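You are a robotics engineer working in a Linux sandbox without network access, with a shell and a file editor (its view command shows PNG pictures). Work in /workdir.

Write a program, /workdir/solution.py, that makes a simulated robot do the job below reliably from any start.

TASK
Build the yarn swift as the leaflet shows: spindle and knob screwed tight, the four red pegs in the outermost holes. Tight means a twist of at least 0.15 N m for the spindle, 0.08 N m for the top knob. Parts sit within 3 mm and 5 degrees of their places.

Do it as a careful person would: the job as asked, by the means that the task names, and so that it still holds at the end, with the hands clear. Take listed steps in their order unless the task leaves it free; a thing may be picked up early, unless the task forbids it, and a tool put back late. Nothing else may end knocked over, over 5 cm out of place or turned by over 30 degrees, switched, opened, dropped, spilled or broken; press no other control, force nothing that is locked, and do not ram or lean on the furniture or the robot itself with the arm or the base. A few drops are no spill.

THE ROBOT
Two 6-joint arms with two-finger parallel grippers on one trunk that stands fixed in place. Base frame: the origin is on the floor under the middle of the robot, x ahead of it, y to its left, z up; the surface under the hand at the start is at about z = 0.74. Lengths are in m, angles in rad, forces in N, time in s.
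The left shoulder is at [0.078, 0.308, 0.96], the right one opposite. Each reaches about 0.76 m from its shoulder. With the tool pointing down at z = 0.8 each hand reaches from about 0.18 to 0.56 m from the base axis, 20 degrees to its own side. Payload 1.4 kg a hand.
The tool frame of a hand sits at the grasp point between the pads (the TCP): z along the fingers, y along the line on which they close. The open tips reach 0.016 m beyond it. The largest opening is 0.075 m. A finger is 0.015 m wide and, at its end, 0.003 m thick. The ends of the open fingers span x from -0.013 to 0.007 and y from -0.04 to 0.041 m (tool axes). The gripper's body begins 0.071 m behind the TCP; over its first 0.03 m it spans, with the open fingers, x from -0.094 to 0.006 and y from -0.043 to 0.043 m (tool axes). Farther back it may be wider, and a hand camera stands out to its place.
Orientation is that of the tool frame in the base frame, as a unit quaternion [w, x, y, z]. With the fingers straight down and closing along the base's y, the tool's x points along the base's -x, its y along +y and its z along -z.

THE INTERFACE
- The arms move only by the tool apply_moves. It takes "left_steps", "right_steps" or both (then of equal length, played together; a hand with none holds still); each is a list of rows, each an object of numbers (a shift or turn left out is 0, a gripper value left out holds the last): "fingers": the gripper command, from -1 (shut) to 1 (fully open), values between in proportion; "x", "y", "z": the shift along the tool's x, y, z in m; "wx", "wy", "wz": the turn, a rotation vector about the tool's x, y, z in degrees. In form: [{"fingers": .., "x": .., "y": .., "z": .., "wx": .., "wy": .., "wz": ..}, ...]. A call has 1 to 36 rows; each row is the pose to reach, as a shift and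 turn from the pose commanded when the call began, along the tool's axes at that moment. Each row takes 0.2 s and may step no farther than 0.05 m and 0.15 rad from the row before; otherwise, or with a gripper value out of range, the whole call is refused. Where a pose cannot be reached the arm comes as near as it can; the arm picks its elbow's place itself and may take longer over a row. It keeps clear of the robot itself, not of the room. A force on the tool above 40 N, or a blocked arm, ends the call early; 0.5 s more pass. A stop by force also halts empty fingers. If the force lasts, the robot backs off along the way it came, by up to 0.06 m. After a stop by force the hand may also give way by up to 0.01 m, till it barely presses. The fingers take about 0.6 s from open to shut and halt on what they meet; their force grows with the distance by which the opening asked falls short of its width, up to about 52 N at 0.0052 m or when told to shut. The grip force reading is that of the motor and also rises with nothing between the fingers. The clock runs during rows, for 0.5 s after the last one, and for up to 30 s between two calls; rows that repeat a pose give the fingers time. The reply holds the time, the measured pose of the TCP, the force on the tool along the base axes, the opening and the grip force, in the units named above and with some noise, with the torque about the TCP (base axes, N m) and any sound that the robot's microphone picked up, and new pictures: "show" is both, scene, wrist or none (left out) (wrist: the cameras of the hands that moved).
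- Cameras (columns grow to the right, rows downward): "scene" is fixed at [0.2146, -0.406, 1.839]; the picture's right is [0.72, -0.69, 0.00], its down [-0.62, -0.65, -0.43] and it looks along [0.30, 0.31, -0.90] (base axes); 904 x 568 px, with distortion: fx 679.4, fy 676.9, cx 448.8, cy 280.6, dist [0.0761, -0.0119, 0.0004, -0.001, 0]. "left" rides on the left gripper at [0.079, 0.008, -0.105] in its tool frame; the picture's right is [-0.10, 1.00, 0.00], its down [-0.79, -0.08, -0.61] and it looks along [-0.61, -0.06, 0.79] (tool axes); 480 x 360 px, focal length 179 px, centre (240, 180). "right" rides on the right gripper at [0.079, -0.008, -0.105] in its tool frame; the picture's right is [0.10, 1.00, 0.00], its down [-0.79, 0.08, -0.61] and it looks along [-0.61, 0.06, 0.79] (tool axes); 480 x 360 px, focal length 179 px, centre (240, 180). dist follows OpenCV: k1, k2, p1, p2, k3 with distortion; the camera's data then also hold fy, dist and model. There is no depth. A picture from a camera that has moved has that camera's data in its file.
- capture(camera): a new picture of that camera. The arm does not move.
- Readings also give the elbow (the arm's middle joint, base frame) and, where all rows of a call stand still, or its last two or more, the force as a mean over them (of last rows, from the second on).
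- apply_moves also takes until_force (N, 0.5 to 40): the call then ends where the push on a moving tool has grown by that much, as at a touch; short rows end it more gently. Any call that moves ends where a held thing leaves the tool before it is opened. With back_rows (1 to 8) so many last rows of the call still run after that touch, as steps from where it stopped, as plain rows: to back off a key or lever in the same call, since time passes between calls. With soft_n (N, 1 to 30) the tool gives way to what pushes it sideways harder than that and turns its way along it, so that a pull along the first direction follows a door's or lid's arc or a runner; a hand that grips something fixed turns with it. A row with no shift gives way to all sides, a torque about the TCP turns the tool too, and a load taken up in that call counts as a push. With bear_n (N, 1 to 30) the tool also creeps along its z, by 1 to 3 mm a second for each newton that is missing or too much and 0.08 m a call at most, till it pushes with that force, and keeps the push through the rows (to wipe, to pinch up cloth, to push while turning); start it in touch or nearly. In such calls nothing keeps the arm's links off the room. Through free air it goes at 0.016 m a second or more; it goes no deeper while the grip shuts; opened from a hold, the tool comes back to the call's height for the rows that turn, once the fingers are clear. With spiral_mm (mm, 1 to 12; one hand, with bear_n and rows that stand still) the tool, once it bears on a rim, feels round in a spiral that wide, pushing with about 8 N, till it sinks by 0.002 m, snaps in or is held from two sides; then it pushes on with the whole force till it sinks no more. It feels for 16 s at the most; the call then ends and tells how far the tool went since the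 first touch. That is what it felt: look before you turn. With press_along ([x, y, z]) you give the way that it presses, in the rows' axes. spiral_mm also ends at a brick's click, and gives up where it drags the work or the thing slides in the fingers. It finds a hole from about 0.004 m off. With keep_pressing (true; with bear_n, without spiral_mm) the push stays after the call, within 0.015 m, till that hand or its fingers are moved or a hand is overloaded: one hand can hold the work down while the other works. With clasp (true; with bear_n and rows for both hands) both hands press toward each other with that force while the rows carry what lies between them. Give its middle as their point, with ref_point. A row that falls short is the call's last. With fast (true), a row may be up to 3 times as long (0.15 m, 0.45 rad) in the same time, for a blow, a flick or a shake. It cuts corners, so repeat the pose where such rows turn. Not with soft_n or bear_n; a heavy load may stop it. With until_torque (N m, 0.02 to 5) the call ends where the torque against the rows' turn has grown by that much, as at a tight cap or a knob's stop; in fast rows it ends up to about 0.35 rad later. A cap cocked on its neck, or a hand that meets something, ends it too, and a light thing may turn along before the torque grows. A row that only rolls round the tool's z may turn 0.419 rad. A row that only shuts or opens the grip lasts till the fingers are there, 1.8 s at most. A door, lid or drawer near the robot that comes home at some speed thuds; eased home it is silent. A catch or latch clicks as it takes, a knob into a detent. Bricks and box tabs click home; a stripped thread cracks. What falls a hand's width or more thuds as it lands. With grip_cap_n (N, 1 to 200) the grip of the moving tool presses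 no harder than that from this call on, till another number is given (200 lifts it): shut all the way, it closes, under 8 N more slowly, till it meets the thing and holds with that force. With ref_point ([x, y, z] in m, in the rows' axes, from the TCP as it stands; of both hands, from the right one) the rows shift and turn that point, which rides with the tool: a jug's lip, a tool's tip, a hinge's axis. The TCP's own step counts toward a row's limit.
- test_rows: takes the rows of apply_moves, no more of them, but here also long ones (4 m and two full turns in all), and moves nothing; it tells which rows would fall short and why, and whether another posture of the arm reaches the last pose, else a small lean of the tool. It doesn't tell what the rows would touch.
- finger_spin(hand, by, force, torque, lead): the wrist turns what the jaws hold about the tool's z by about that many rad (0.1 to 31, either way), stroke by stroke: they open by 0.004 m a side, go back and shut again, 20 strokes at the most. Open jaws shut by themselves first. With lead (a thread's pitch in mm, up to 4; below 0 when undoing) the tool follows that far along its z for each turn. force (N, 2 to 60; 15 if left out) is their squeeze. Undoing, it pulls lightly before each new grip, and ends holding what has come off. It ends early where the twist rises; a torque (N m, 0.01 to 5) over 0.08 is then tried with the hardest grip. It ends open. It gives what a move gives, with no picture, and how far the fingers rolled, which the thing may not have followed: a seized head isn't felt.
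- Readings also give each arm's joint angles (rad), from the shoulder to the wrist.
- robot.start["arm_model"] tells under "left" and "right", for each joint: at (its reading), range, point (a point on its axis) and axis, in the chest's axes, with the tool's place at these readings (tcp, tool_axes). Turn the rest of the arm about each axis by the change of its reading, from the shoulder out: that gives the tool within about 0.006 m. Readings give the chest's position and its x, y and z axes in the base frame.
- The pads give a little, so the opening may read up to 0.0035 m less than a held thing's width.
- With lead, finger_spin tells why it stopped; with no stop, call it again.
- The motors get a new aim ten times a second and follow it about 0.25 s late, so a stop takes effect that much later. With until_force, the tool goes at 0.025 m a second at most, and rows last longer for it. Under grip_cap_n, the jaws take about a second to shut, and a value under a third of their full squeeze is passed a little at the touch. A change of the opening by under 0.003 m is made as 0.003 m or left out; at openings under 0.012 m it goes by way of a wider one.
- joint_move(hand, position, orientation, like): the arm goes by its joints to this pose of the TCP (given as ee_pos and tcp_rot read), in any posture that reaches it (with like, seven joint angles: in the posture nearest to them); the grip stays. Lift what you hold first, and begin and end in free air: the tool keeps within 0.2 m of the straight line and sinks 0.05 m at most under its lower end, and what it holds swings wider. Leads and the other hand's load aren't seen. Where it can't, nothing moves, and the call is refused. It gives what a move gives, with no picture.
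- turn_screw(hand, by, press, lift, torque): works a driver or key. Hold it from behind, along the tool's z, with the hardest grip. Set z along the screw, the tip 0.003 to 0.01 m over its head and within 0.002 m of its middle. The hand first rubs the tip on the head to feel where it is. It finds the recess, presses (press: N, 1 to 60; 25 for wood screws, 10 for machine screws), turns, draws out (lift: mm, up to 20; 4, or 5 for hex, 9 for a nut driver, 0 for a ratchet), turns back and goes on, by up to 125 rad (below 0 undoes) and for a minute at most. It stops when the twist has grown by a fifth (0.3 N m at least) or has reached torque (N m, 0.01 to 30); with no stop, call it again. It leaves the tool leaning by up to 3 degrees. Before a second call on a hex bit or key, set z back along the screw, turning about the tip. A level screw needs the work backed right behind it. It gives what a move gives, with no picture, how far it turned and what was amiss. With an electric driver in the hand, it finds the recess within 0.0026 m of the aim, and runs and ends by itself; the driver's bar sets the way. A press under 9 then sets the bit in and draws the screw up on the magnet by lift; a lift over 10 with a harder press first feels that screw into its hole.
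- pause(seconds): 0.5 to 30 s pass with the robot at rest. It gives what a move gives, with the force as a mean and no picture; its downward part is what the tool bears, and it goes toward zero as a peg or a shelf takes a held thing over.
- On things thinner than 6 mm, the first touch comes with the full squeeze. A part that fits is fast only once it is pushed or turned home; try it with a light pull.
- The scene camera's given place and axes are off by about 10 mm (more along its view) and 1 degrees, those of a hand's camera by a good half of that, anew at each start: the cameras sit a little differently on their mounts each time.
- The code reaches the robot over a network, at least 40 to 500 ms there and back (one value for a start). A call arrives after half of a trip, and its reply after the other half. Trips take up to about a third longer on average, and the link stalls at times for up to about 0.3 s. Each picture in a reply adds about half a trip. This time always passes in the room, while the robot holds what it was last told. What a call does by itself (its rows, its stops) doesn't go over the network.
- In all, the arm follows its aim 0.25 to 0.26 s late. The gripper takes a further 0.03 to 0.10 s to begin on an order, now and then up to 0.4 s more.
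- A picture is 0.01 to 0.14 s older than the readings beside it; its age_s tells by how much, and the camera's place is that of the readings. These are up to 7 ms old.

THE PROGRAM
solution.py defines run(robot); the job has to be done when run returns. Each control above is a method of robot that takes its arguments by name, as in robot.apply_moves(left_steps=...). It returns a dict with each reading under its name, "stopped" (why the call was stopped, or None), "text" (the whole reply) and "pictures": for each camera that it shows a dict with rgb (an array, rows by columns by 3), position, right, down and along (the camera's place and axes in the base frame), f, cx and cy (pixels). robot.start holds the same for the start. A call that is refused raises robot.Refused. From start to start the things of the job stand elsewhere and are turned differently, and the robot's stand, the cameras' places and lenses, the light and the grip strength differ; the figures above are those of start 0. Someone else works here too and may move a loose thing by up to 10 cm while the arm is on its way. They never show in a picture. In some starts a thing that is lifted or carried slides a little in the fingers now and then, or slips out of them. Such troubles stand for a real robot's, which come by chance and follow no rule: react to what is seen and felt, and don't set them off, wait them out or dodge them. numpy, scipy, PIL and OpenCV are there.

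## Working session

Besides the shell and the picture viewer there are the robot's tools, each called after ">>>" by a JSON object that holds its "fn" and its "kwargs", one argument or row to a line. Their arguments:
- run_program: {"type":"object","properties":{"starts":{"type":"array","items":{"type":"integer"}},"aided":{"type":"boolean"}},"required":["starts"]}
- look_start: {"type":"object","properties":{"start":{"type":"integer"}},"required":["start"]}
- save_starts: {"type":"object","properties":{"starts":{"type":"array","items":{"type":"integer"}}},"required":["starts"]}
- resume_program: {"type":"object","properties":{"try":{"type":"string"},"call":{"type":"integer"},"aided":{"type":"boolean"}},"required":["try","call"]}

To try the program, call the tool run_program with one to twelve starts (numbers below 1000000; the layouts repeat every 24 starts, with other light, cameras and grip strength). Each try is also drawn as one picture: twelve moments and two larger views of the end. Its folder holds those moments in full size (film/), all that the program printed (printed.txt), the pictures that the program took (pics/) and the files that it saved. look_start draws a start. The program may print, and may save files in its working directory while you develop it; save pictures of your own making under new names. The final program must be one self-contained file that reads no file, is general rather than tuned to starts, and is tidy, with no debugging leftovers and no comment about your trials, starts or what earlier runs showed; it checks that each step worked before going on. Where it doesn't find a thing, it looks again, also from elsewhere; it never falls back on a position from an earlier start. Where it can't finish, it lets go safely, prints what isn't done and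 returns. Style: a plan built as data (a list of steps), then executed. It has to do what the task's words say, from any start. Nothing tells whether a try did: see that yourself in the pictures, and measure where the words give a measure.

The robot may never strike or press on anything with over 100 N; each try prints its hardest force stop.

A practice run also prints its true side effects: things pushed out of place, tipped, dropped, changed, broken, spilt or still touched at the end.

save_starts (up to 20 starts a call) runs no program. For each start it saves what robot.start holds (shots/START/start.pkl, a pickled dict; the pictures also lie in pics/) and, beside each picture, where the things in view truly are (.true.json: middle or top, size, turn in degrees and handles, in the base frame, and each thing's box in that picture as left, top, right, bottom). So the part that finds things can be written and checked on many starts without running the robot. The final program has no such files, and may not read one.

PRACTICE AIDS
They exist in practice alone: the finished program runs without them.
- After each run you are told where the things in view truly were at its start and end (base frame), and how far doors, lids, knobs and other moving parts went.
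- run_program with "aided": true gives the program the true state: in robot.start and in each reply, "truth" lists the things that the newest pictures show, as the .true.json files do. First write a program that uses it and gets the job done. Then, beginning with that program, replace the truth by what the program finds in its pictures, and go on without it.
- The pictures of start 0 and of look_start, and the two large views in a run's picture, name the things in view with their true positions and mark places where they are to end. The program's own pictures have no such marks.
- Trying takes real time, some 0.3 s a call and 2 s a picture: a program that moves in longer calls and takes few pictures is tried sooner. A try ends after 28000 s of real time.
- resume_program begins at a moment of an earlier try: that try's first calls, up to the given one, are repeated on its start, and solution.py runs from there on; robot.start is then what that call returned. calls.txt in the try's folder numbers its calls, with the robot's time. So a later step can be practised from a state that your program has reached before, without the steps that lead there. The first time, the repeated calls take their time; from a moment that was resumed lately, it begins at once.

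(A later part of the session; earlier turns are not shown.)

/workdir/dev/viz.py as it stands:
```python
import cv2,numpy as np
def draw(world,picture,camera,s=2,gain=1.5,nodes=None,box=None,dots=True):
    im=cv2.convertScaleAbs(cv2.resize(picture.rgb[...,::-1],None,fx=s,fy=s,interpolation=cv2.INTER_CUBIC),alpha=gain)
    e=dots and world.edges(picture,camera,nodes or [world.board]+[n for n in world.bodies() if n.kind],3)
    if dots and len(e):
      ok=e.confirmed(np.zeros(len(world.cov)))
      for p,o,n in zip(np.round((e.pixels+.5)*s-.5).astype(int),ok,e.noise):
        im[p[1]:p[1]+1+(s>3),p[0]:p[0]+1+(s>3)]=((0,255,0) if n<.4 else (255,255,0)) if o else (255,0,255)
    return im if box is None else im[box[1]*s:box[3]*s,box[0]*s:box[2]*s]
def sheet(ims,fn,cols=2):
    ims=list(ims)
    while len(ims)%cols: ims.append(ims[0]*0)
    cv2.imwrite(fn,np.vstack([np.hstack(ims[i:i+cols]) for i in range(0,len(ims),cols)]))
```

```bash
cd /workdir; cat src/h_*.py; cat dev/harness.py
```

```text
# ---------------------------------------------------------------------------------------------
# The steps
# ---------------------------------------------------------------------------------------------

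PITCH, THREAD = 1 * MM, 6 * MM


class Workshop(Handling):
    """The kinds of step that the plan is made of. Each may be begun again after some trouble."""

    def __init__(self, robot):
        super().__init__(robot)
        self.mishaps = Trouble, robot.Refused, np.linalg.LinAlgError
        self.turned = dict.fromkeys(self.parts, 0.0)

    def fit(self, part, base, seat, hover, **heights):
        """Puts a part on its seat."""
        self.joints[part] = Joint(self.parts[part], self.parts[base], seat, hover, **heights)
        self.bring(self.joints[part])

    def mount(self, part, base, height, hover):
        """Puts an arm on the spindle, lengthwise on the board, where it has most room."""
        node = self.parts[part]
        heading = yaw_of(node.world()) if node.parent is self.parts[base] else np.pi / 2
        self.fit(part, base, flat(z=height, yaw=heading - yaw_of(self.parts[base].world())), hover)

    def crown(self, part, **fitting):
        """Puts a part on top of the swift, after swinging the arms aside if it lies under one of them."""
        node, arm = self.parts[part], self.parts["lower arm"].world()
        x, y, _ = apply(inv(arm), node.world()[:3, 3])
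        if node.parent is self.world.board and min(abs(x), abs(y)) < 0.045 and np.hypot(x, y) < 0.225:
            self.steer(lambda: flat(*arm[:2, 3], 0, yaw_of(arm) + wrap(np.arctan2(y, x) + np.pi / 4, np.pi / 2)))
        self.fit(part, **fitting)

    def peg(self, part):
        """Puts a peg into the free outermost hole that is farthest from the peg block."""
        if part in self.joints:
            self.bring(self.joints[part])
            return
        taken = [(joint.base.name, joint.seat[0, 3]) for joint in self.joints.values()]
        ways = {(arm, x): np.linalg.norm(apply(self.parts[arm].world(), (x, 0, 0)) - PEG_SEATS[0][:3, 3])
                for arm, x in product(ARMS, (OUTER_HOLE, -OUTER_HOLE)) if (arm, x) not in taken}
        arm, x = max(ways, key=ways.get)
        self.fit(part, arm, flat(x, 0, 4 * MM), 0.0165, near=4 * MM)

    def jiggle(self, part):
        """Pushes a thin part to and fro with the open fingers, three ways at least, till it lies flat on its seat."""
        self.restore(part)
        joint = replace(self.joints[part], near=1.2 * MM)
        grip = joint.part.kind.grip
        hand, holds = longest_stroke(self.hands, grip, joint.goal(), Terrain(self.world, 0.003, [joint.base]))
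        for done, share in enumerate((0.5, 0.15, 0.85) * 4):
            hold = joint.goal() @ holds[int(share * len(holds))]
            self.travel(hand, within_reach(hand, raised(hold, 0.025)), grip.opening)
            if self.seated(hand, joint) and done >= 3:
                return
            hand.land(hold)
            sweep = (PLAY / 2 + 4 * MM) * np.sin(np.linspace(0, 4 * np.pi, 33)[1:])
            hand.follow(hand.angles(np.array([hold @ flat(y=y) for y in sweep])), 0)
        raise Trouble(f"the {part} does not drop home")

    def screw(self, part, grip, torque, press):
        """Turns a part clockwise, stroke by stroke, till its resistance has twice been felt to have grown by torque.

        Near the end of the thread it goes in small steps and presses down, so that the feet do not turn along.
        """
        if self.restore(part):
            self.turned[part] = 0
        joint, world = replace(self.joints[part], near=self.joints[part].near - THREAD), self.world
        node, base = joint.part, joint.base
        hand, holds = longest_stroke(self.hands, grip, node.world(), Terrain(world, 0.003, [node]))
        at = middle = len(holds) // 2
        self.reach(hand, node, holds[middle], grip)
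        readings, stops = [], 0
        for _ in range(30):
            hand.land(node.world() @ holds[0], node.world() @ holds[at:0:-2], fast=True)
            self.shut(hand, node, holds[0], grip)
            axis, at = node.world(), 0
            while at < len(holds) - 1 and stops < 2:
                free = int((THREAD / PITCH * 2 * np.pi - 60 * DEG - self.turned[part]) / STROKE_STEP)
                steps = holds[at + 1:at + 1 + max(free, 1)]
                at += len(steps)
                self.turned[part] += len(steps) * STROKE_STEP
                hand.follow(hand.angles(axis @ steps), hand.bias(axis[:3, 3], -(4 if free > 0 else press) * UP))
                readings.append(hand.wrench[5])
                rises = np.array(readings[-3:]) - min(np.median(readings), 0.1)
                stops += rises[-1] > torque or rises.min() > 0.8 * torque
                TRACE("%.0f:%.2f" % (self.turned[part] / DEG, hand.wrench[5]))
            node.pose = node.pose @ flat(z=max(THREAD - PITCH * self.turned[part] / (2 * np.pi), 0) - joint.misfit()[2])
            hand.relax()
            hand.grip(grip.opening)
            world.loosen(base, spread(1, 1, 0, 0, 0, 6 if stops else 4))
            world.loosen(node, spread(0, 0, 1 if stops else 0.5, 0, 0, 0))
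            self.sight(hand, node, base)
            if stops == 2:
                back = holds[np.linspace(at, middle, 1 + abs(at - middle)).astype(int)]
                hand.follow(hand.angles(raised(axis @ back, 5 * MM)))
                self.withdraw(hand, node, grip)
                if self.seated(hand, joint):
                    return
                break
        raise Trouble(f"the {part} does not get tight")

    def slide(self, leftmost):
        """Slides the swift toward where the left hand reaches all its holes, with the arms square to the board."""
        x, y, _ = apply(self.world.trunk.world(), (0.41, 0.12, 0))
        self.steer(lambda: flat(np.clip(x, -0.05, 0.015), np.clip(y, -0.05, leftmost), 0, np.pi / 2))

    def align(self):
        """Turns the arms in line with the feet."""
        self.steer(self.parts["studded foot"].world)

    def steer(self, site):
        """Moves the swift by one of its arms till the lower arm lies over the pose that site gives."""
        world, base, arms = self.world, self.parts["studded foot"], [self.parts[name] for name in ARMS]
        for _ in range(5):
            goal = turned_like(raised(site(), arms[0].pose[2, 3]), arms[0])
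            miss = twist(inv(goal) @ arms[0].world())
            TRACE("steer", miss)
            if np.hypot(*miss[:2]) < 0.018 and abs(miss[5]) < 2 * DEG:
                return
            here, there, shift = Room(world), Room(world, [base]), goal @ inv(arms[0].world())
            carries = {arm: Carry(Holds(self.hands, arm.kind, arm.world(), here, 0.03),
                                  Holds(self.hands, arm.kind, shift @ arm.world(), there, 0.03)) for arm in arms}
            arm, carry = min(carries.items(), key=lambda entry: entry[1].strain)
            if np.isinf(carry.strain):
                break
            hand, hold, grip = carry.hand, inv(arm.world()) @ carry.take, arm.kind.grip
            self.reach(hand, arm, hold, grip)
            self.shut(hand, arm, hold, grip)
            grasp = inv(arms[0].world()) @ arm.world() @ hold
            for _ in range(3):
                moved = hand.pose @ inv(grasp)
                way, turn = (goal - moved)[:3, 3] * [1, 1, 0], yaw_of(inv(moved) @ goal)
                TRACE("drag", way * 1e3, round(turn / DEG, 1))
                if np.linalg.norm(way) > 0.012:
                    pull = hand.bias(hand.pose[:3, 3], 3 * unit(way))
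                elif abs(turn) > 0.7 * DEG:
                    pull, goal = 0, frame(-way) @ goal
                else:
                    break
                count = 4 + int(max(np.linalg.norm(way) / 0.008, abs(turn) / 0.04))
                hand.follow(hand.angles(line(moved, goal, eased(count)) @ grasp), pull)
            hand.relax()
            moved = hand.pose @ inv(grasp)
            base.pose = flat(*moved[:2, 3], yaw=yaw_of(base.pose))
            arms[0].pose = arms[0].pose @ flat(yaw=yaw_of(inv(arms[0].world()) @ moved))
            world.loosen(base, spread(3, 3, 0, 0, 0, 5))
            world.loosen(arms[0], spread(0, 0, 0, 0, 0, 5))
            self.withdraw(hand, arm, grip)
            self.sight(hand, arm, base)
        raise Trouble("the arms cannot be brought in line")

    def straighten(self, part):
        """Looks whether a peg leans in its hole, as it may after the arms have rocked, and if so sets it upright."""
        if self.restore(part):
            self.align()
        joint = self.joints[part]
        node, grip = joint.part, joint.part.kind.grip
        for _ in range(4):
            hand = self.regard(node)
            self.world.reset(node, joint.base, joint.seat, spread(0.3, 0.3, 0.1, 3, 3, 0))
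            self.sight(hand, node, joint.base)
            TRACE("lean", joint.misfit())
            if np.linalg.norm(joint.misfit()[3:5]) < 2.5 * DEG:
                return
            carry, _ = route(self.hands, node, joint.goal(), 0)
            hand, hold = carry.hand, inv(node.world()) @ carry.take
            self.reach(hand, node, hold, grip)
            self.shut(hand, node, hold, grip)
            hand.land(joint.goal() @ hold)
            hand.relax()
            self.withdraw(hand, node, grip)
        raise Trouble(f"{part} does not stand upright")

    def leave(self):
        """Sets down what a hand still holds, and takes both hands clear."""
        for hand in self.hands:
            with suppress(*self.mishaps):
                self.clear(hand)
                if hand.held:
                    self.set_down(hand)
        for hand in self.hands:
            with suppress(*self.mishaps):
                self.park(hand)


def step(text, action, **arguments):
    return text, action, arguments


PLAN = [
    step("find the parts", Workshop.survey),
    step("lay the cross foot into the studded foot", Workshop.fit,
         part="cross foot", base="studded foot", seat=flat(yaw=np.pi / 2), hover=0.025),
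    step("set the spindle on the stud", Workshop.fit,
         part="spindle", base="studded foot", seat=flat(z=0.02), hover=0.015, near=10.5 * MM, tip=11 * MM),
    step("screw the spindle tight", Workshop.screw, part="spindle", grip=Grip(20, 4, 11), torque=0.23, press=14),
    step("put the collar on", Workshop.fit, part="collar", base="studded foot", seat=flat(z=0.02), hover=0.084),
    step("put the bearing ring on", Workshop.fit, part="ring", base="studded foot", seat=flat(z=0.06), hover=0.044),
    step("put the lower arm on", Workshop.mount, part="lower arm", base="studded foot", height=0.068, hover=0.036),
    step("lay the upper arm into the lower one", Workshop.fit,
         part="upper arm", base="lower arm", seat=flat(yaw=np.pi / 2), hover=0.036),
    step("slide the swift to where its arms can swing", Workshop.slide, leftmost=0.035),
    step("put the washer on", Workshop.fit,
         part="washer", base="studded foot", seat=flat(z=0.086), hover=0.018, near=6 * MM),
    step("see that the washer lies flat", Workshop.jiggle, part="washer"),
    step("set the knob on the spindle", Workshop.crown,
         part="knob", base="studded foot", seat=flat(z=0.09), hover=0.014, near=8.5 * MM, tip=10 * MM),
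    step("screw the knob tight", Workshop.screw, part="knob", grip=Grip(30, 2.5, 8), torque=0.14, press=10),
    step("slide the swift to where all its holes are in reach", Workshop.slide, leftmost=0.12),
    *[step(f"put {name} into an outermost hole", Workshop.peg, part=name) for name in PEGS],
    step("turn the arms in line with the feet", Workshop.align),
    *[step(f"see that {name} stands upright", Workshop.straighten, part=name) for name in PEGS],
]
ATTEMPTS = 6


def carry_out(shop, text, action, arguments):
    """Does one step, again and again if need be; tells whether it is done."""
    trouble = None
    for attempt in range(ATTEMPTS):
        try:
            if trouble:
                shop.recover(trouble, afresh=attempt % 2 == 0)
            action(shop, **arguments)
            return True
        except shop.mishaps as error:
            trouble = error
            print(f"{text}: {trouble}")
    return False


def run(robot):
    shop = Workshop(robot)
    remaining = list(PLAN)
    while remaining and carry_out(shop, *remaining[0]):
        remaining.pop(0)
    shop.leave()
    print("Not done: " + "; ".join(text for text, _, _ in remaining) if remaining else "The yarn swift is built.")
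import pickle,time,sys,os,cv2
import numpy as np
import swift
from viz import draw
np.set_printoptions(precision=2,suppress=True,linewidth=200)
class Logged:
    """robot wrapper that records each call"""
    def __init__(s,robot,n0=0):
        s.robot=robot;s.start=robot.start;s.Refused=robot.Refused;s.log=[];s.n=n0;s.last=robot.start;s.things=[]
        s.note(robot.start)
    def note(s,r):
        if r.get('truth'): s.things=r['truth']
    def __getattr__(s,name):
        if name.startswith('__'): raise AttributeError(name)
        f=getattr(s.robot,name)
        def call(**kw):
            r=f(**kw);s.n+=1;s.log.append((s.n,name,kw,{k:v for k,v in r.items() if k!='pictures'}));s.note(r)
            if name!='capture':
                s.last=r
                ex=[l for l in r['text'].split('\n') if l and not (':' in l and l.split(':')[0] in r)]
                if ex or r['stopped']: print(f'   [{s.n}]',(r['stopped'] or '').split(': ',1)[-1].replace('; the commanded pose is now the measured one',''),*ex)
            return r
        return call
    def save(s): pickle.dump(s.log,open('log.pkl','wb'))
SHAPES={**{k:v.shape for k,v in swift.KINDS.items()},**{k:v[1] for k,v in swift.HOLDERS.items()},'board':swift.BOARD,'table':swift.TABLE_TOP,'palm':swift.PALM,'cam':swift.CAMERA,'f1':swift.FINGERS[1],'f-1':swift.FINGERS[-1]}
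class P(pickle.Pickler):
    def persistent_id(s,o):
        if isinstance(o,Logged): return ('robot','')
        if isinstance(o,type) and o.__name__=='Refused': return ('none','')
        if isinstance(o,swift.Sighting): return ('none','')
        if isinstance(o,swift.Shape): return ('shape',next(k for k,v in SHAPES.items() if v is o))
        if isinstance(o,swift.Kind): return ('kind',next(k for k,v in swift.KINDS.items() if v is o))
        if isinstance(o,swift.Picture): return ('pic',dict(rgb=cv2.imencode('.png',o.rgb.astype(np.uint8))[1].tobytes(),f=o.focal,cx=o.centre[0]+.5,cy=o.centre[1]+.5))
def dump(o,fn):
    with open(fn,'wb') as f: P(f).dump(o)
def load(fn,robot=None):
    class U(pickle.Unpickler):
        def persistent_load(s,p):
            k,v=p
            if k=='none': return None
            if k=='pic': return swift.Picture(dict(v,rgb=cv2.imdecode(np.frombuffer(v['rgb'],np.uint8),1)))
            return robot if k=='robot' else SHAPES[v] if k=='shape' else swift.KINDS[v]
    return U(open(fn,'rb')).load()
def snap(b,extra=None):
    r=b.hands[0].robot;os.makedirs('snap',exist_ok=True);dump((b,extra),f'snap/{r.n}.pkl');return r.n
def resume(robot,run,n):
    r=Logged(robot,n);b,extra=load(f'/workdir/runs/{run}/snap/{n}.pkl',r);return r,b,extra
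def miss(W,k):
    T=ROBOT[0].__dict__.get('seen',{});S=swift
    L=T.get('skein peg' if k.name.startswith('peg') else NAMES.get(k.name,k.name))
    if 'work board' not in T or not L: return ''
    t=T['work board'][0];B=S.flat(*t['centre'][:2],.748,(t['yaw']+90)*S.DEG);c=S.apply(k.world(),(k.shape.cloud.min(0)+k.shape.cloud.max(0))/2)
    e,t=min(((c-S.apply(S.inv(B),t['centre']),t['tilt']) for t in L),key=lambda v:np.linalg.norm(v[0]))
    return f' err{(e*1e3).round().astype(int).tolist()}t{t}/{np.arccos(min(1,k.world()[2,2]))/S.DEG:.0f}'
def watch(verbose=False):
    """save the state before each observation, for offline replay"""
    orig=swift.World.observe;os.makedirs('obs',exist_ok=True)
    def observe(W,pic,cam,focus=()):
        n=ROBOT[0].n;dump((W,pic,cam,focus),f'obs/{n:04d}.pkl')
        before=cam.parent.world();seen=orig(W,pic,cam,focus)
        if verbose: print(f'   look[{n}] {seen.share:.2f}',*[f'{k.name} {W.of(seen,k).count} {W.of(seen,k).share:.2f}'+(miss(W,k) if isinstance(k.parent,swift.Tool) else '') for k in focus if k.kind])
        return seen
    swift.World.observe=observe
ROBOT=[None];swift.Node.steady=False;swift.Node.play=None
NAMES={'collar':'wooden collar','ring':'bearing ring','washer':'brass washer','knob':'top knob'}
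def errors(b,names=None):
    """estimate minus truth, board frame, mm"""
    import swift as S
    r=b.hands[0].robot;T=getattr(r,'seen',{})
    if 'work board' not in T: return ''
    t=T['work board'][0];B=S.flat(*t['centre'][:2],.748,(t['yaw']+90)*S.DEG);out=[]
    for k,p in b.parts.items():
        if not p.known or names and k not in names: continue
        c=(p.shape.cloud.min(0)+p.shape.cloud.max(0))/2;c=S.apply(p.world(),c)
        L=T.get('skein peg' if k.startswith('peg') else NAMES.get(k,k))
        if L:
            e=min((c-S.apply(S.inv(B),t['centre']) for t in L),key=np.linalg.norm)*1e3;out.append(f'{k[:5]} {e.round().astype(int).tolist()}')
    return ' '.join(out)
def _note(s,r):
    if r.get('truth'):
        tr=r['truth'];tr=tr['things'] if isinstance(tr,dict) else tr
        s.things=tr;d={}
        for t in tr: d.setdefault(t['name'],[]).append(t)
        s.__dict__.setdefault('seen',{}).update(d)
Logged.note=_note
def truth_of(b,name):
    L=b.hands[0].robot.__dict__.get('seen',{}).get('skein peg' if name.startswith('peg') else NAMES.get(name,name),[])
    return [([round(c*1e3) for c in t['centre']],t['yaw'],t['tilt']) for t in L if not name.startswith('peg') or t['centre'][2]>.8 or t['tilt']>3]
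def drive(robot,run=None,n=None,stop=None,first=None,verbose=False,fix=None,attempts=None,skip=()):
    """runs the plan with snapshots and logs; all detail goes to trace.txt, a digest is printed"""
    import traceback,io
    out=sys.stdout;log=open('trace.txt','w',buffering=1);sys.stdout=log
    def say(*a): print(*a);print(*a,file=out)
    if run: robot,b,(k,trouble)=resume(robot,run,n)
    else: robot=Logged(robot);b=swift.Workshop(robot);k=0;trouble=None
    if first is not None: k=first
    b.__dict__.setdefault('loose',{p for n,p in b.parts.items() if n not in swift.SEATS});b.mishaps=(swift.Trouble,robot.Refused)
    ROBOT[0]=robot;watch(verbose);t0=time.time();digest=[]
    if fix: fix(b)
    try:
        while k<len(swift.PLAN) and k!=stop:
            text,action,args=swift.PLAN[k];ok=False
            for attempt in range(attempts or swift.ATTEMPTS):
                print(f'\n== {k} {text} @{snap(b,(k,trouble))} t={time.time()-t0:.0f}')
                try:
                    if trouble: b.recover(b_trouble(b,trouble),attempt%2==0 and attempt>0)
                    action(b,**args);ok=True;trouble=None;break
                except (swift.Trouble,robot.Refused) as e:
                    trouble=(str(e),getattr(getattr(e,'part',None),'name',None))
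                    where=[f.name for f in traceback.extract_tb(e.__traceback__)[1:]]
                    say(f'!! {k} @{robot.n} {e} in {">".join(where)}',truth_of(b,trouble[1] or args.get('part','studded foot')))
            name=args.get('part','lower arm')
            print('\n   truth',truth_of(b,name),'foot',truth_of(b,'studded foot'),errors(b,[name,'studded foot'] if k else None))
            digest.append(f'{k}@{robot.n}/{time.time()-t0:.0f}s')
            if not ok:
                say('GAVE UP at',text)
                if k not in skip: break
                p=b.parts[args['part']];b.leave();b.joints.pop(p.name,None);trouble=None
                if not p.known: b.rest(p,swift.flat(.3,.9,-.5));p.stray=None
            k+=1
        snap(b,(k,trouble))
        if k!=stop: b.leave();say('DONE' if k==len(swift.PLAN) else 'LEFT')
    except Exception: say(traceback.format_exc()[-1500:])
    finally: robot.save();say(*digest);sys.stdout=out
def b_trouble(b,t): return swift.Lost(b.parts[t[1]]) if t[1] else swift.Trouble(t[0])
def dropper(chances,seed,rows=26):
    """lets parts fall some rows after lift-off"""
    rng=np.random.default_rng(seed);todo={k:int(rng.integers(2,rows)) for k,p in chances.items() if rng.random()<p}
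    orig=swift.Hand.follow
    def follow(hand,path,bias=None,**o):
        part=hand.held
        if part and part.name in todo and bias is None:
            k=todo[part.name]
            if k<len(path) or len(path)>12:
                k=min(k,len(path)-3);del todo[part.name]
                if k>0: orig(hand,path[:k])
                orig(hand,path[max(k,0):k+3],opening=part.kind.grip.girth*1e-3+.008)
                hand.held=None;hand.grip(0,show='wrist');print('DROPPED',part.name,k,(hand.pose[:3,3]*1e3).round());raise swift.Lost(part)
            todo[part.name]-=len(path)
        return orig(hand,path,bias,**o)
    swift.Hand.follow=follow
```

```bash
cd /workdir; diff -r tmp/src_060 src | head -230; cat dev/t_fall.py
```

```text
diff -r tmp/src_060/a_geometry.py src/a_geometry.py
105,107c105,108
< def doubt(*sigmas):
<     """The covariance of a pose with these standard deviations."""
<     return np.diag(spread(*sigmas) ** 2)
---
> def doubt(*sigmas, pose=np.eye(4)):
>     """The covariance of a pose, in its own axes, with these standard deviations in the axes of its parent."""
>     axes = np.kron(np.eye(2), pose[:3, :3])
>     return axes.T @ np.diag(spread(*sigmas) ** 2) @ axes
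diff -r tmp/src_060/b_shapes.py src/b_shapes.py
204c204
<     length: float           # its outline from above ...
---
>     length: float           # its outline from above when it lies loose ...
208a209
>     topples: bool = False   # whether it is a round thing that lies on its side when loose
211c212
<     def round(self):
---
>     def disc(self):
213a215,224
>     @property
>     def round(self):
>         return self.disc or self.topples
> 
>     @property
>     def rests(self):
>         """The poses that it may have within its outline."""
>         on_its_side = frame(np.array([-self.length, 0, self.width]) / 2 * MM, ry(np.pi / 2))
>         return [on_its_side, flat(yaw=np.pi) @ on_its_side] if self.topples else [np.eye(4)]
> 
234c245
<                 RED, 15, 15, 90, Grip(13, 54, 70)),
---
>                 RED, 96, 14.6, 7, Grip(13, 54, 70), topples=True),
diff -r tmp/src_060/c_vision.py src/c_vision.py
56a57,58
>         if material == RED:
>             return ramp(warm, 0.45, 0.75) * ramp(green, -0.25, -0.45), tells
186a189,191
>     def fallen(self):
>         return self.world()[2, 2] < 0.5
> 
541c546
<         for yaw in [0] if kind.round else np.arange(0, np.pi, 16 / kind.length):
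---
>         for yaw in [0] if kind.disc else np.arange(0, np.pi, 16 / kind.length):
543c548
<             if kind.round:
---
>             if kind.disc:
diff -r tmp/src_060/e_planning.py src/e_planning.py
116a117,126
> def astride(angle):
>     """The tool's pose in the frame of a lying peg that it holds at an angle to its axis, just clear of the board."""
>     back = 16 + (5.5 * abs(np.cos(angle)) - 6.8) / abs(np.sin(angle))
>     return frame(56 * MM * UP, pointing(0, angle)) @ flat(z=-back * MM)
> 
> 
> # The first of these holds lets a fallen peg be stood up; the others serve to lay it where that one can be taken.
> ASTRIDE = np.array([astride(angle * DEG) for angle in (55, 70, 90, 105, 120, 135, -45, -60, -75, -90, -110)])
> 
> 
148c158
<             holds, awkward = only[None, None], 0
---
>             holds, awkward = only.reshape(-1, 1, 4, 4), 0
169,172c179,183
<     poses = np.array([flat(x, y, 0, yaw) for x, y in spots for yaw in ([0] if part.kind.round else [0, np.pi / 2])])
<     underside = part.shape.cloud * [1, 1, 0]
<     free = Terrain(world, 0.022, [part]).clearance(poses, underside) > -MM
<     return [pose for pose in poses[free] if (abs(apply(pose, underside)[:, :2]) < (BOARD_X, BOARD_Y)).all()]
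---
>     ways = product(spots, [0] if part.kind.disc else [0, np.pi / 2], part.kind.rests)
>     poses, cloud = np.array([flat(*spot, 0, yaw) @ rest for spot, yaw, rest in ways]), part.shape.cloud
>     free = Terrain(world, 0.022, [part]).clearance(poses, cloud) > -MM
>     places = [pose for pose in poses[free] if (abs(apply(pose, cloud)[:, :2]) < (BOARD_X, BOARD_Y)).all()]
>     return places if part.kind.topples else places[:14]
179c190
<     first, hold = (holders, inv(part.pose)) if holders else (hands, None)
---
>     first, hold = (holders, inv(part.pose)) if holders else (hands, ASTRIDE if part.fallen() else None)
180a192
>     finish = Holds(first, kind, goal, room, hover + 0.015, only=hold)
183,184c195,199
<     end = Holds(hands, kind, goal, room, hover + 0.015)
<     carry, stop = Carry(start, Holds(first, kind, goal, room, hover + 0.015, only=hold)), None
---
>     if hold is ASTRIDE:
>         finish.strain[:, 1:] = np.inf
>     regrip = ASTRIDE[0] if kind.topples else None
>     end = Holds(hands, kind, goal, room, hover + 0.015, only=regrip)
>     carry, stop = Carry(start, finish), None
186c201
<     for place in free_places(world, part, goal[:3, 3] * 0.6 + part.world()[:3, 3] * 0.4)[:14] if strain > 4 else ():
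---
>     for place in free_places(world, part, goal[:3, 3] * 0.6 + part.world()[:3, 3] * 0.4) if strain > 4 else ():
188c203
<         onward = Carry(Holds(hands, kind, place, room, 0.03), end)
---
>         onward = Carry(Holds(hands, kind, place, room, 0.03, only=regrip), end)
diff -r tmp/src_060/f_bench.py src/f_bench.py
32c32,34
<         return twist(inv(self.goal()) @ self.part.world())
---
>         """The shift and the turn from the seat to the part, in the board's axes."""
>         goal, pose = self.goal(), self.part.world()
>         return twist(frame((pose - goal)[:3, 3], pose[:3, :3] @ goal[:3, :3].T))
35,36c37
<         """How far the part is beside its seat, in the board's axes."""
<         return (self.part.world() - self.goal())[:3, 3] * [1, 1, 0]
---
>         return self.misfit()[:3] * [1, 1, 0]
73,75c74,78
<         """Notes that a part stands on the board, to within so many mm and degrees."""
<         self.world.reset(part, self.world.board, pose, spread(shift, shift, 0.03, 0.02, 0.02, turn))
<         part.stray = doubt(6, 6, 0, 0, 0, 4)
---
>         """Notes that a part rests on the board, to within so many mm and degrees."""
>         world = self.world
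>         world.reset(part, world.board, pose, np.zeros(6))
>         world.cov = world.widened(world.cov, part, doubt(shift, shift, 0.03, 0.02, 0.02, turn, pose=pose))
>         part.stray = doubt(6, 6, 0, 0, 0, 4, pose=pose)
114c117
<         """Looks for a part that stands anywhere in a picture."""
---
>         """Looks for a part that rests anywhere in a picture."""
120,122c123,125
<         for guess in guesses:
<             cov = doubt(5, 5, 1.5, 0.7, 0.7, 0 if kind.round else 3)
<             pose, seen = world.try_at(picture, camera, part, world.board, guess, cov)
---
>         for guess, rest in product(guesses, kind.rests):
>             cov = doubt(5, 5, 1.5, 0.7, 0.7, 0 if kind.disc else 3, pose=rest)
>             pose, seen = world.try_at(picture, camera, part, world.board, guess @ rest, cov)
125,126c128,131
<             if seen.convincing(kind) and (kind.round or loaded or self.is_bar(picture, camera, part, pose, seen)):
<                 found.append((seen.merit, world.lying(*pose[:2, 3], yaw_of(pose))))
---
>             test = self.is_peg if kind.topples else self.is_bar
>             if seen.convincing(kind) and (kind.disc or loaded or test(picture, camera, part, pose, seen)):
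>                 outline = pose @ inv(rest)
>                 found.append((seen.merit, world.lying(*outline[:2, 3], yaw_of(outline)) @ rest))
129a135,140
> 
>     def is_peg(self, picture, camera, part, pose, seen):
>         """Whether a fallen peg shows well, and better than it would end for end."""
>         flipped, cov = pose @ frame(part.kind.length * MM * UP, rx(np.pi)), doubt(2, 2, 1, 0.7, 0.7, 2, pose=pose)
>         _, other = self.world.try_at(picture, camera, part, self.world.board, flipped, cov)
>         return seen.count >= 45 and seen.share > max(other.share + 0.1, 0.75)
diff -r tmp/src_060/g_skills.py src/g_skills.py
173,174c173,174
<             tips = apply(inv(joint.goal()) @ hand.pose, hand.cloud(hand.opening))[:, 2].min()
<             return min(joint.misfit()[2], tips - MM)
---
>             tips = apply(hand.pose, hand.cloud(hand.opening))[:, 2].min()
>             return min(joint.misfit()[2], tips - apply(joint.goal(), joint.part.shape.cloud)[:, 2].min() - MM)
272c272
<             self.rest(part, joint.goal(), 2, 1)
---
>             self.rest(part, joint.seat, 2, 1)
"""offline: look for a fallen peg in the saved pictures after it fell"""
import sys,glob;sys.path.insert(0,'/workdir/dev')
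from harness import *
import swift as S
S.TRACE=lambda *a:None
def test(run,n0,n1,name='peg 1'):
    L={k:r for k,_,_,r in pickle.load(open(f'/workdir/runs/{run}/log.pkl','rb'))};B=None
    for k,r in L.items():
        tr=r.get('truth') or [];tr=tr['things'] if isinstance(tr,dict) else tr
        for x in tr:
            if x['name']=='work board' and B is None: B=S.flat(*x['centre'][:2],.748,(x['yaw']+90)*S.DEG)
            if x['name']=='skein peg' and x['tilt']>60 and k<=n1: c=x['centre']
    c=S.apply(S.inv(B),c);print(run,'true',c*1e3)
    for f in sorted(glob.glob(f'/workdir/runs/{run}/obs/*.pkl')):
        n=int(f[-8:-4])
        if not n0<=n<=n1: continue
        W,pic,cam,focus=load(f);p=next(k for k in W.nodes if k.name==name);p.known=False;p.parent=W.board;W.observe(pic,cam,[k for k in focus if k is not p])
        out=[];kind=p.kind
        for g in W.candidates(pic,cam,p):
            fits=[]
            for rest in kind.rests:
                pose,seen=W.try_at(pic,cam,p,W.board,g@rest,S.doubt(5,5,1.5,.7,.7,3,pose=rest));o=pose@S.inv(rest)
                fits.append('%s%d:%.2f m%.0f y%.0f'%('*'*int(seen.convincing(kind)),seen.count,seen.share,seen.merit,S.yaw_of(o)/S.DEG))
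            out.append(f'{((o[:2,3]-c[:2])*1e3).round()} '+' / '.join(fits))
        print(n,pic.project(S.apply(S.inv(cam.world()),c)).round(),*out,sep='  | ')
test('059_start165',445,462);test('059_start168',462,480)
```

```bash
cd /workdir; ls runs | tail -30; df -h . | tail -1; for s in 105 106 107; do echo == $s; grep -n "DROPPED\|^!!\|found" runs/062*_$s/trace.txt | cut -c1-260 | tail -32; done
```

```text
059_start166
059_start167
059_start168
059_start169
059_start170
060_start168
060_start171
060_start172
060_start174
060_start175
060_start176
060_start177
060_start178
060_start179
060_start180
060_start181
060_start182
061_start165
062_start100
062_start101
062_start102
062_start103
062_start104
062_start105
062_start106
062_start107
062_start108
062_start109
062_start110
062_start111
/dev/vda        252G   16G   67G  19% /
== 105
== 106
== 107grep: runs/062*_105/trace.txt: No such file or directory
grep: runs/062*_106/trace.txt: No such file or directory
grep: runs/062*_107/trace.txt: No such file or directory
```

```bash
cd /workdir; for s in 105 106 107; do echo == $s; grep -n "DROPPED\|^!!\|found\|^==" runs/062_start$s/trace.txt | grep -A100 "== 14" | cut -c1-240 | tail -36; done
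```

```text
== 105
193:== 14 put peg 1 into an outermost hole @403 t=923
198:DROPPED peg 1 13 [ 21. -17. 185.]
199:!! 14 @411 the peg 1 is not where it was in peg>fit>bring>place>travel>follow [([495, 42, 755], 4.0, 90)]
201:== 14 put peg 1 into an outermost hole @411 t=937
203:  found peg 1 board [63.4, 92.2, 7.3];  carry right 3.2 False;   look[416] 0.83 peg 1 9 0.44
216:== 15 put peg 2 into an outermost hole @437 t=1009
221:DROPPED peg 2 18 [-207.  118.  182.]
222:!! 15 @446 the peg 2 is not where it was in peg>fit>bring>place>travel>follow [([260, 116, 868], -134.0, 0), ([416, -69, 868], 56.0, 0)]
224:== 15 put peg 2 into an outermost hole @446 t=1026
258:!! 15 @492 not found: peg 2 in recover>find [([313, 270, 868], 171.0, 0), ([568, 265, 795], -91.0, 14), ([268, 26, 868], 7.0, 0)]
260:== 15 put peg 2 into an outermost hole @492 t=1181
294:!! 15 @540 not found: peg 2 in recover>find [([278, 120, 868], -133.0, 0), ([569, 265, 795], -91.0, 14), ([442, -64, 868], 73.0, 0)]
296:== 15 put peg 2 into an outermost hole @540 t=1351
330:!! 15 @588 not found: peg 2 in recover>find [([301, 191, 868], -152.0, 0), ([569, 265, 795], -91.0, 14), ([376, -44, 868], 54.0, 0)]
335:== 16 put peg 3 into an outermost hole @592 t=1521
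337:!! 16 @593 the peg 3 is not where it was in peg>fit>bring>take>reach>sight>expect [([301, 191, 868], -152.0, 0), ([569, 265, 795], -91.0, 14), ([376, -44, 868], 54.0, 0)]
339:== 16 put peg 3 into an outermost hole @593 t=1523
364:  found peg 3 board [130.0, 270.0, 0.0];  carry left 0.92 False;   look[625] 0.62 peg 3 76 0.11
365:!! 16 @625 the peg 3 is not where it was in peg>bring>take>reach>sight>expect [([301, 191, 868], -152.0, 0), ([569, 265, 795], -91.0, 14), ([376, -44, 868], 54.0, 0)]
367:== 16 put peg 3 into an outermost hole @625 t=1604
401:!! 16 @666 not found: peg 3 in recover>find [([320, 226, 868], -173.0, 5), ([569, 265, 795], -91.0, 14), ([330, -18, 868], 39.0, 0)]
403:== 16 put peg 3 into an outermost hole @666 t=1718
437:!! 16 @708 not found: peg 3 in recover>find [([320, 229, 868], -174.0, 5), ([569, 265, 795], -90.0, 14), ([327, -16, 868], 37.0, 0)]
442:== 17 put peg 4 into an outermost hole @712 t=1838
447:DROPPED peg 4 7 [145. 265. 168.]
448:!! 17 @723 the peg 4 is not where it was in peg>fit>bring>place>travel>follow [([550, 325, 810], -90.0, 0), ([321, 228, 868], -173.0, 0), ([569, 265, 795], -91.0, 14), ([327, -18, 868], 38.0, 0)]
450:== 17 put peg 4 into an outermost hole @723 t=1861
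453:  found peg 4 board [130.0, 325.0, 0.0];  carry left 2.22 False;   look[729] 0.44 peg 4 76 0.66
== 106
212:DROPPED peg 1 10 [ 61. 117. 187.]
213:!! 14 @424 the peg 1 is not where it was in peg>fit>bring>place>travel>follow []
215:== 14 put peg 1 into an outermost hole @424 t=920
249:!! 14 @470 not found: peg 1 in recover>find []
251:== 14 put peg 1 into an outermost hole @470 t=1039
273:  found peg 1 board [60.0, 270.0, 0.0];  carry left 1.36 False;   look[504] 0.80 peg 1 72 0.07
274:!! 14 @504 the peg 1 is not where it was in peg>bring>take>reach>sight>expect []
276:== 14 put peg 1 into an outermost hole @504 t=1107
310:!! 14 @545 not found: peg 1 in recover>find []
315:== 15 put peg 2 into an outermost hole @549 t=1215
320:DROPPED peg 2 12 [ 56.  81. 183.]
321:!! 15 @557 the peg 2 is not where it was in peg>fit>bring>place>travel>follow []
323:== 15 put peg 2 into an outermost hole @557 t=1229
357:!! 15 @603 not found: peg 2 in recover>find []
359:== 15 put peg 2 into an outermost hole @603 t=1331
393:!! 15 @651 not found: peg 2 in recover>find []
395:== 15 put peg 2 into an outermost hole @651 t=1433
429:!! 15 @699 not found: peg 2 in recover>find []
434:== 16 put peg 3 into an outermost hole @703 t=1544
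439:DROPPED peg 3 10 [ 83.  88. 183.]
440:!! 16 @711 the peg 3 is not where it was in peg>fit>bring>place>travel>follow [([536, 272, 769], -158.0, 90)]
442:== 16 put peg 3 into an outermost hole @711 t=1554
476:!! 16 @763 not found: peg 3 in recover>find [([536, 272, 769], -158.0, 90)]
478:== 16 put peg 3 into an outermost hole @763 t=1666
512:!! 16 @817 not found: peg 3 in recover>find [([536, 272, 769], -158.0, 90)]
514:== 16 put peg 3 into an outermost hole @817 t=1781
548:!! 16 @871 not found: peg 3 in recover>find [([536, 272, 769], -158.0, 90)]
553:== 17 put peg 4 into an outermost hole @875 t=1899
558:DROPPED peg 4 10 [111. 154. 187.]
559:!! 17 @883 the peg 4 is not where it was in peg>fit>bring>place>travel>follow [([576, 265, 795], -92.0, 14), ([536, 272, 769], -158.0, 90)]
561:== 17 put peg 4 into an outermost hole @883 t=1912
595:!! 17 @929 not found: peg 4 in recover>find [([576, 265, 795], -92.0, 14), ([536, 272, 769], -158.0, 90)]
597:== 17 put peg 4 into an outermost hole @929 t=2017
631:!! 17 @977 not found: peg 4 in recover>find [([576, 265, 795], -92.0, 14), ([536, 272, 769], -158.0, 90)]
633:== 17 put peg 4 into an outermost hole @977 t=2117
667:!! 17 @1025 not found: peg 4 in recover>find [([576, 265, 795], -92.0, 14), ([536, 272, 769], -158.0, 90)]
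== 107
219:!! 14 @432 the peg 1 is not where it was in peg>fit>bring>place>travel>follow []
221:== 14 put peg 1 into an outermost hole @432 t=1034
237:  found peg 1 board [60.0, 270.0, 0.0];  carry left 1.44 False;   look[462] 0.88 peg 1 91 0.05
238:!! 14 @462 the peg 1 is not where it was in peg>bring>take>reach>sight>expect []
240:== 14 put peg 1 into an outermost hole @462 t=1097
259:  found peg 1 board [60.0, 270.0, 0.0];  carry left 1.44 False;   look[488] 0.89 peg 1 88 0.03
260:!! 14 @488 the peg 1 is not where it was in peg>bring>take>reach>sight>expect []
262:== 14 put peg 1 into an outermost hole @488 t=1155
281:  found peg 1 board [60.0, 270.0, 0.0];  carry left 1.44 False;   look[514] 0.89 peg 1 88 0.06
282:!! 14 @514 the peg 1 is not where it was in peg>bring>take>reach>sight>expect []
287:== 15 put peg 2 into an outermost hole @518 t=1224
292:DROPPED peg 2 14 [ 74.  19. 194.]
293:!! 15 @526 the peg 2 is not where it was in peg>fit>bring>place>travel>follow [([486, 185, 755], 142.0, 90)]
295:== 15 put peg 2 into an outermost hole @526 t=1237
297:  found peg 2 board [84.2, 173.5, 7.3];  carry left 1.0 [-140.0, 162.0];   look[530] 0.81 peg 2 10 0.80
316:== 16 put peg 3 into an outermost hole @569 t=1322
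321:DROPPED peg 3 13 [-117.   70.  192.]
322:!! 16 @579 the peg 3 is not where it was in peg>fit>bring>place>travel>follow [([425, -72, 868], -137.0, 0), ([405, 143, 796], -120.0, 6)]
324:== 16 put peg 3 into an outermost hole @579 t=1336
343:  found peg 3 board [130.0, 270.0, 0.0];  carry left 0.77 False;   look[604] 0.80 peg 3 74 0.03
344:!! 16 @604 the peg 3 is not where it was in peg>bring>take>reach>sight>expect [([425, -72, 868], -137.0, 0), ([405, 143, 796], -120.0, 6)]
346:== 16 put peg 3 into an outermost hole @604 t=1386
365:  found peg 3 board [130.0, 270.0, 0.0];  carry left 0.77 False;   look[630] 0.79 peg 3 72 0.04
366:!! 16 @630 the peg 3 is not where it was in peg>bring>take>reach>sight>expect [([425, -72, 868], -137.0, 0), ([405, 143, 796], -120.0, 6)]
368:== 16 put peg 3 into an outermost hole @630 t=1445
387:  found peg 3 board [130.0, 270.0, 0.0];  carry left 0.79 False;   look[656] 0.81 peg 3 69 0.04
388:!! 16 @656 the peg 3 is not where it was in peg>bring>take>reach>sight>expect [([425, -72, 868], -137.0, 0), ([405, 143, 796], -120.0, 6)]
393:== 17 put peg 4 into an outermost hole @660 t=1509
398:DROPPED peg 4 17 [-44.  91. 222.]
399:!! 17 @668 the peg 4 is not where it was in peg>fit>bring>place>travel>follow [([425, -72, 868], -137.0, 0), ([405, 143, 796], -120.0, 6)]
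401:== 17 put peg 4 into an outermost hole @668 t=1523
435:!! 17 @708 not found: peg 4 in recover>find [([425, -72, 868], -137.0, 0), ([405, 143, 796], -120.0, 6)]
437:== 17 put peg 4 into an outermost hole @708 t=1608
471:!! 17 @750 not found: peg 4 in recover>find [([425, -72, 868], -137.0, 0), ([405, 143, 796], -120.0, 6)]
473:== 17 put peg 4 into an outermost hole @750 t=1699
507:!! 17 @792 not found: peg 4 in recover>find [([425, -72, 868], -137.0, 0), ([405, 143, 796], -120.0, 6)]
```

```bash
cd /workdir; grep -n "\.disc\|\.topples\|\.rests\|kind\.length\|kind\.width\|kind\.level\|\.fallen" src/*.py dev/*.py | grep -v "dev/swift.py\|dev/final.py" | cut -c1-190; cat dev/rep.py; cat build.sh; cat dev/wrapper.py
```

```text
src/b_shapes.py:217:        return self.disc or self.topples
src/b_shapes.py:223:        return [on_its_side, flat(yaw=np.pi) @ on_its_side] if self.topples else [np.eye(4)]
src/c_vision.py:527:        cell = max(3, kind.length / 70) * MM
src/c_vision.py:529:        grid = np.stack(np.meshgrid(xs, ys, [kind.level * MM], indexing="ij"), -1)[:, :, 0]
src/c_vision.py:536:        half = int((kind.length / 2 + 18) * MM / cell)
src/c_vision.py:546:        for yaw in [0] if kind.disc else np.arange(0, np.pi, 16 / kind.length):
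src/c_vision.py:548:            if kind.disc:
src/c_vision.py:549:                beyond, weight = np.hypot(u, v) - kind.width / 2, 1.0
src/c_vision.py:552:                beyond = np.maximum(abs(along) - kind.length / 2, abs(across) - kind.width / 2)
src/c_vision.py:553:                weight, sectors = 1.0 + 4 * (abs(along) > kind.length / 2 - 15), [True]
src/e_planning.py:179:    ways = product(spots, [0] if part.kind.disc else [0, np.pi / 2], part.kind.rests)
src/e_planning.py:183:    return places if part.kind.topples else places[:14]
src/e_planning.py:190:    first, hold = (holders, inv(part.pose)) if holders else (hands, ASTRIDE if part.fallen() else None)
src/e_planning.py:197:    regrip = ASTRIDE[0] if kind.topples else None
src/f_bench.py:123:        for guess, rest in product(guesses, kind.rests):
src/f_bench.py:124:            cov = doubt(5, 5, 1.5, 0.7, 0.7, 0 if kind.disc else 3, pose=rest)
src/f_bench.py:128:            test = self.is_peg if kind.topples else self.is_bar
src/f_bench.py:129:            if seen.convincing(kind) and (kind.disc or loaded or test(picture, camera, part, pose, seen)):
src/f_bench.py:138:        flipped, cov = pose @ frame(part.kind.length * MM * UP, rx(np.pi)), doubt(2, 2, 1, 0.7, 0.7, 2, pose=pose)
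src/f_bench.py:145:        if seen.share < 0.75 or seen.marks.share < 0.6 or np.ptp(seen.edges.along) < 0.6 * kind.length * MM:
src/f_bench.py:149:        own, other = (sighting[abs(sighting.edges.along) < (kind.width / 2 + 4) * MM] for sighting in (own, other))
dev/t_fall.py:21:            for rest in kind.rests:
import glob
def rep(a,b):
    hits=[f for f in sorted(glob.glob('/workdir/src/[a-z]_*.py')) if a in open(f).read()]
    assert len(hits)==1 and open(hits[0]).read().count(a)==1,(hits,a[:90])
    s=open(hits[0]).read();open(hits[0],'w').write(s.replace(a,b))
#!/bin/bash
# dev/swift.py keeps the TRACE lines; dev/final.py is the program without them
cd /workdir
python3 - <<'P'
import glob,re
s="\n\n\n".join(open(f).read().strip("\n") for f in sorted(glob.glob("src/[a-z]_*.py")))+"\n"
open("dev/final.py","w").write(re.sub(r"(?m)^ *TRACE\(.*\n","",s))
open("dev/swift.py","w").write(s+'''

def TRACE(*values):
    if not values: return
    print(" ", *[(v * (1e3 if len(v) == 6 else 1)).round(1).tolist() if isinstance(v, np.ndarray) else v for v in values], end=";")
''')
P
import sys; sys.path.insert(0,'/workdir/dev')
from harness import *
def run(robot): drive(robot,verbose=True,attempts=4)
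```

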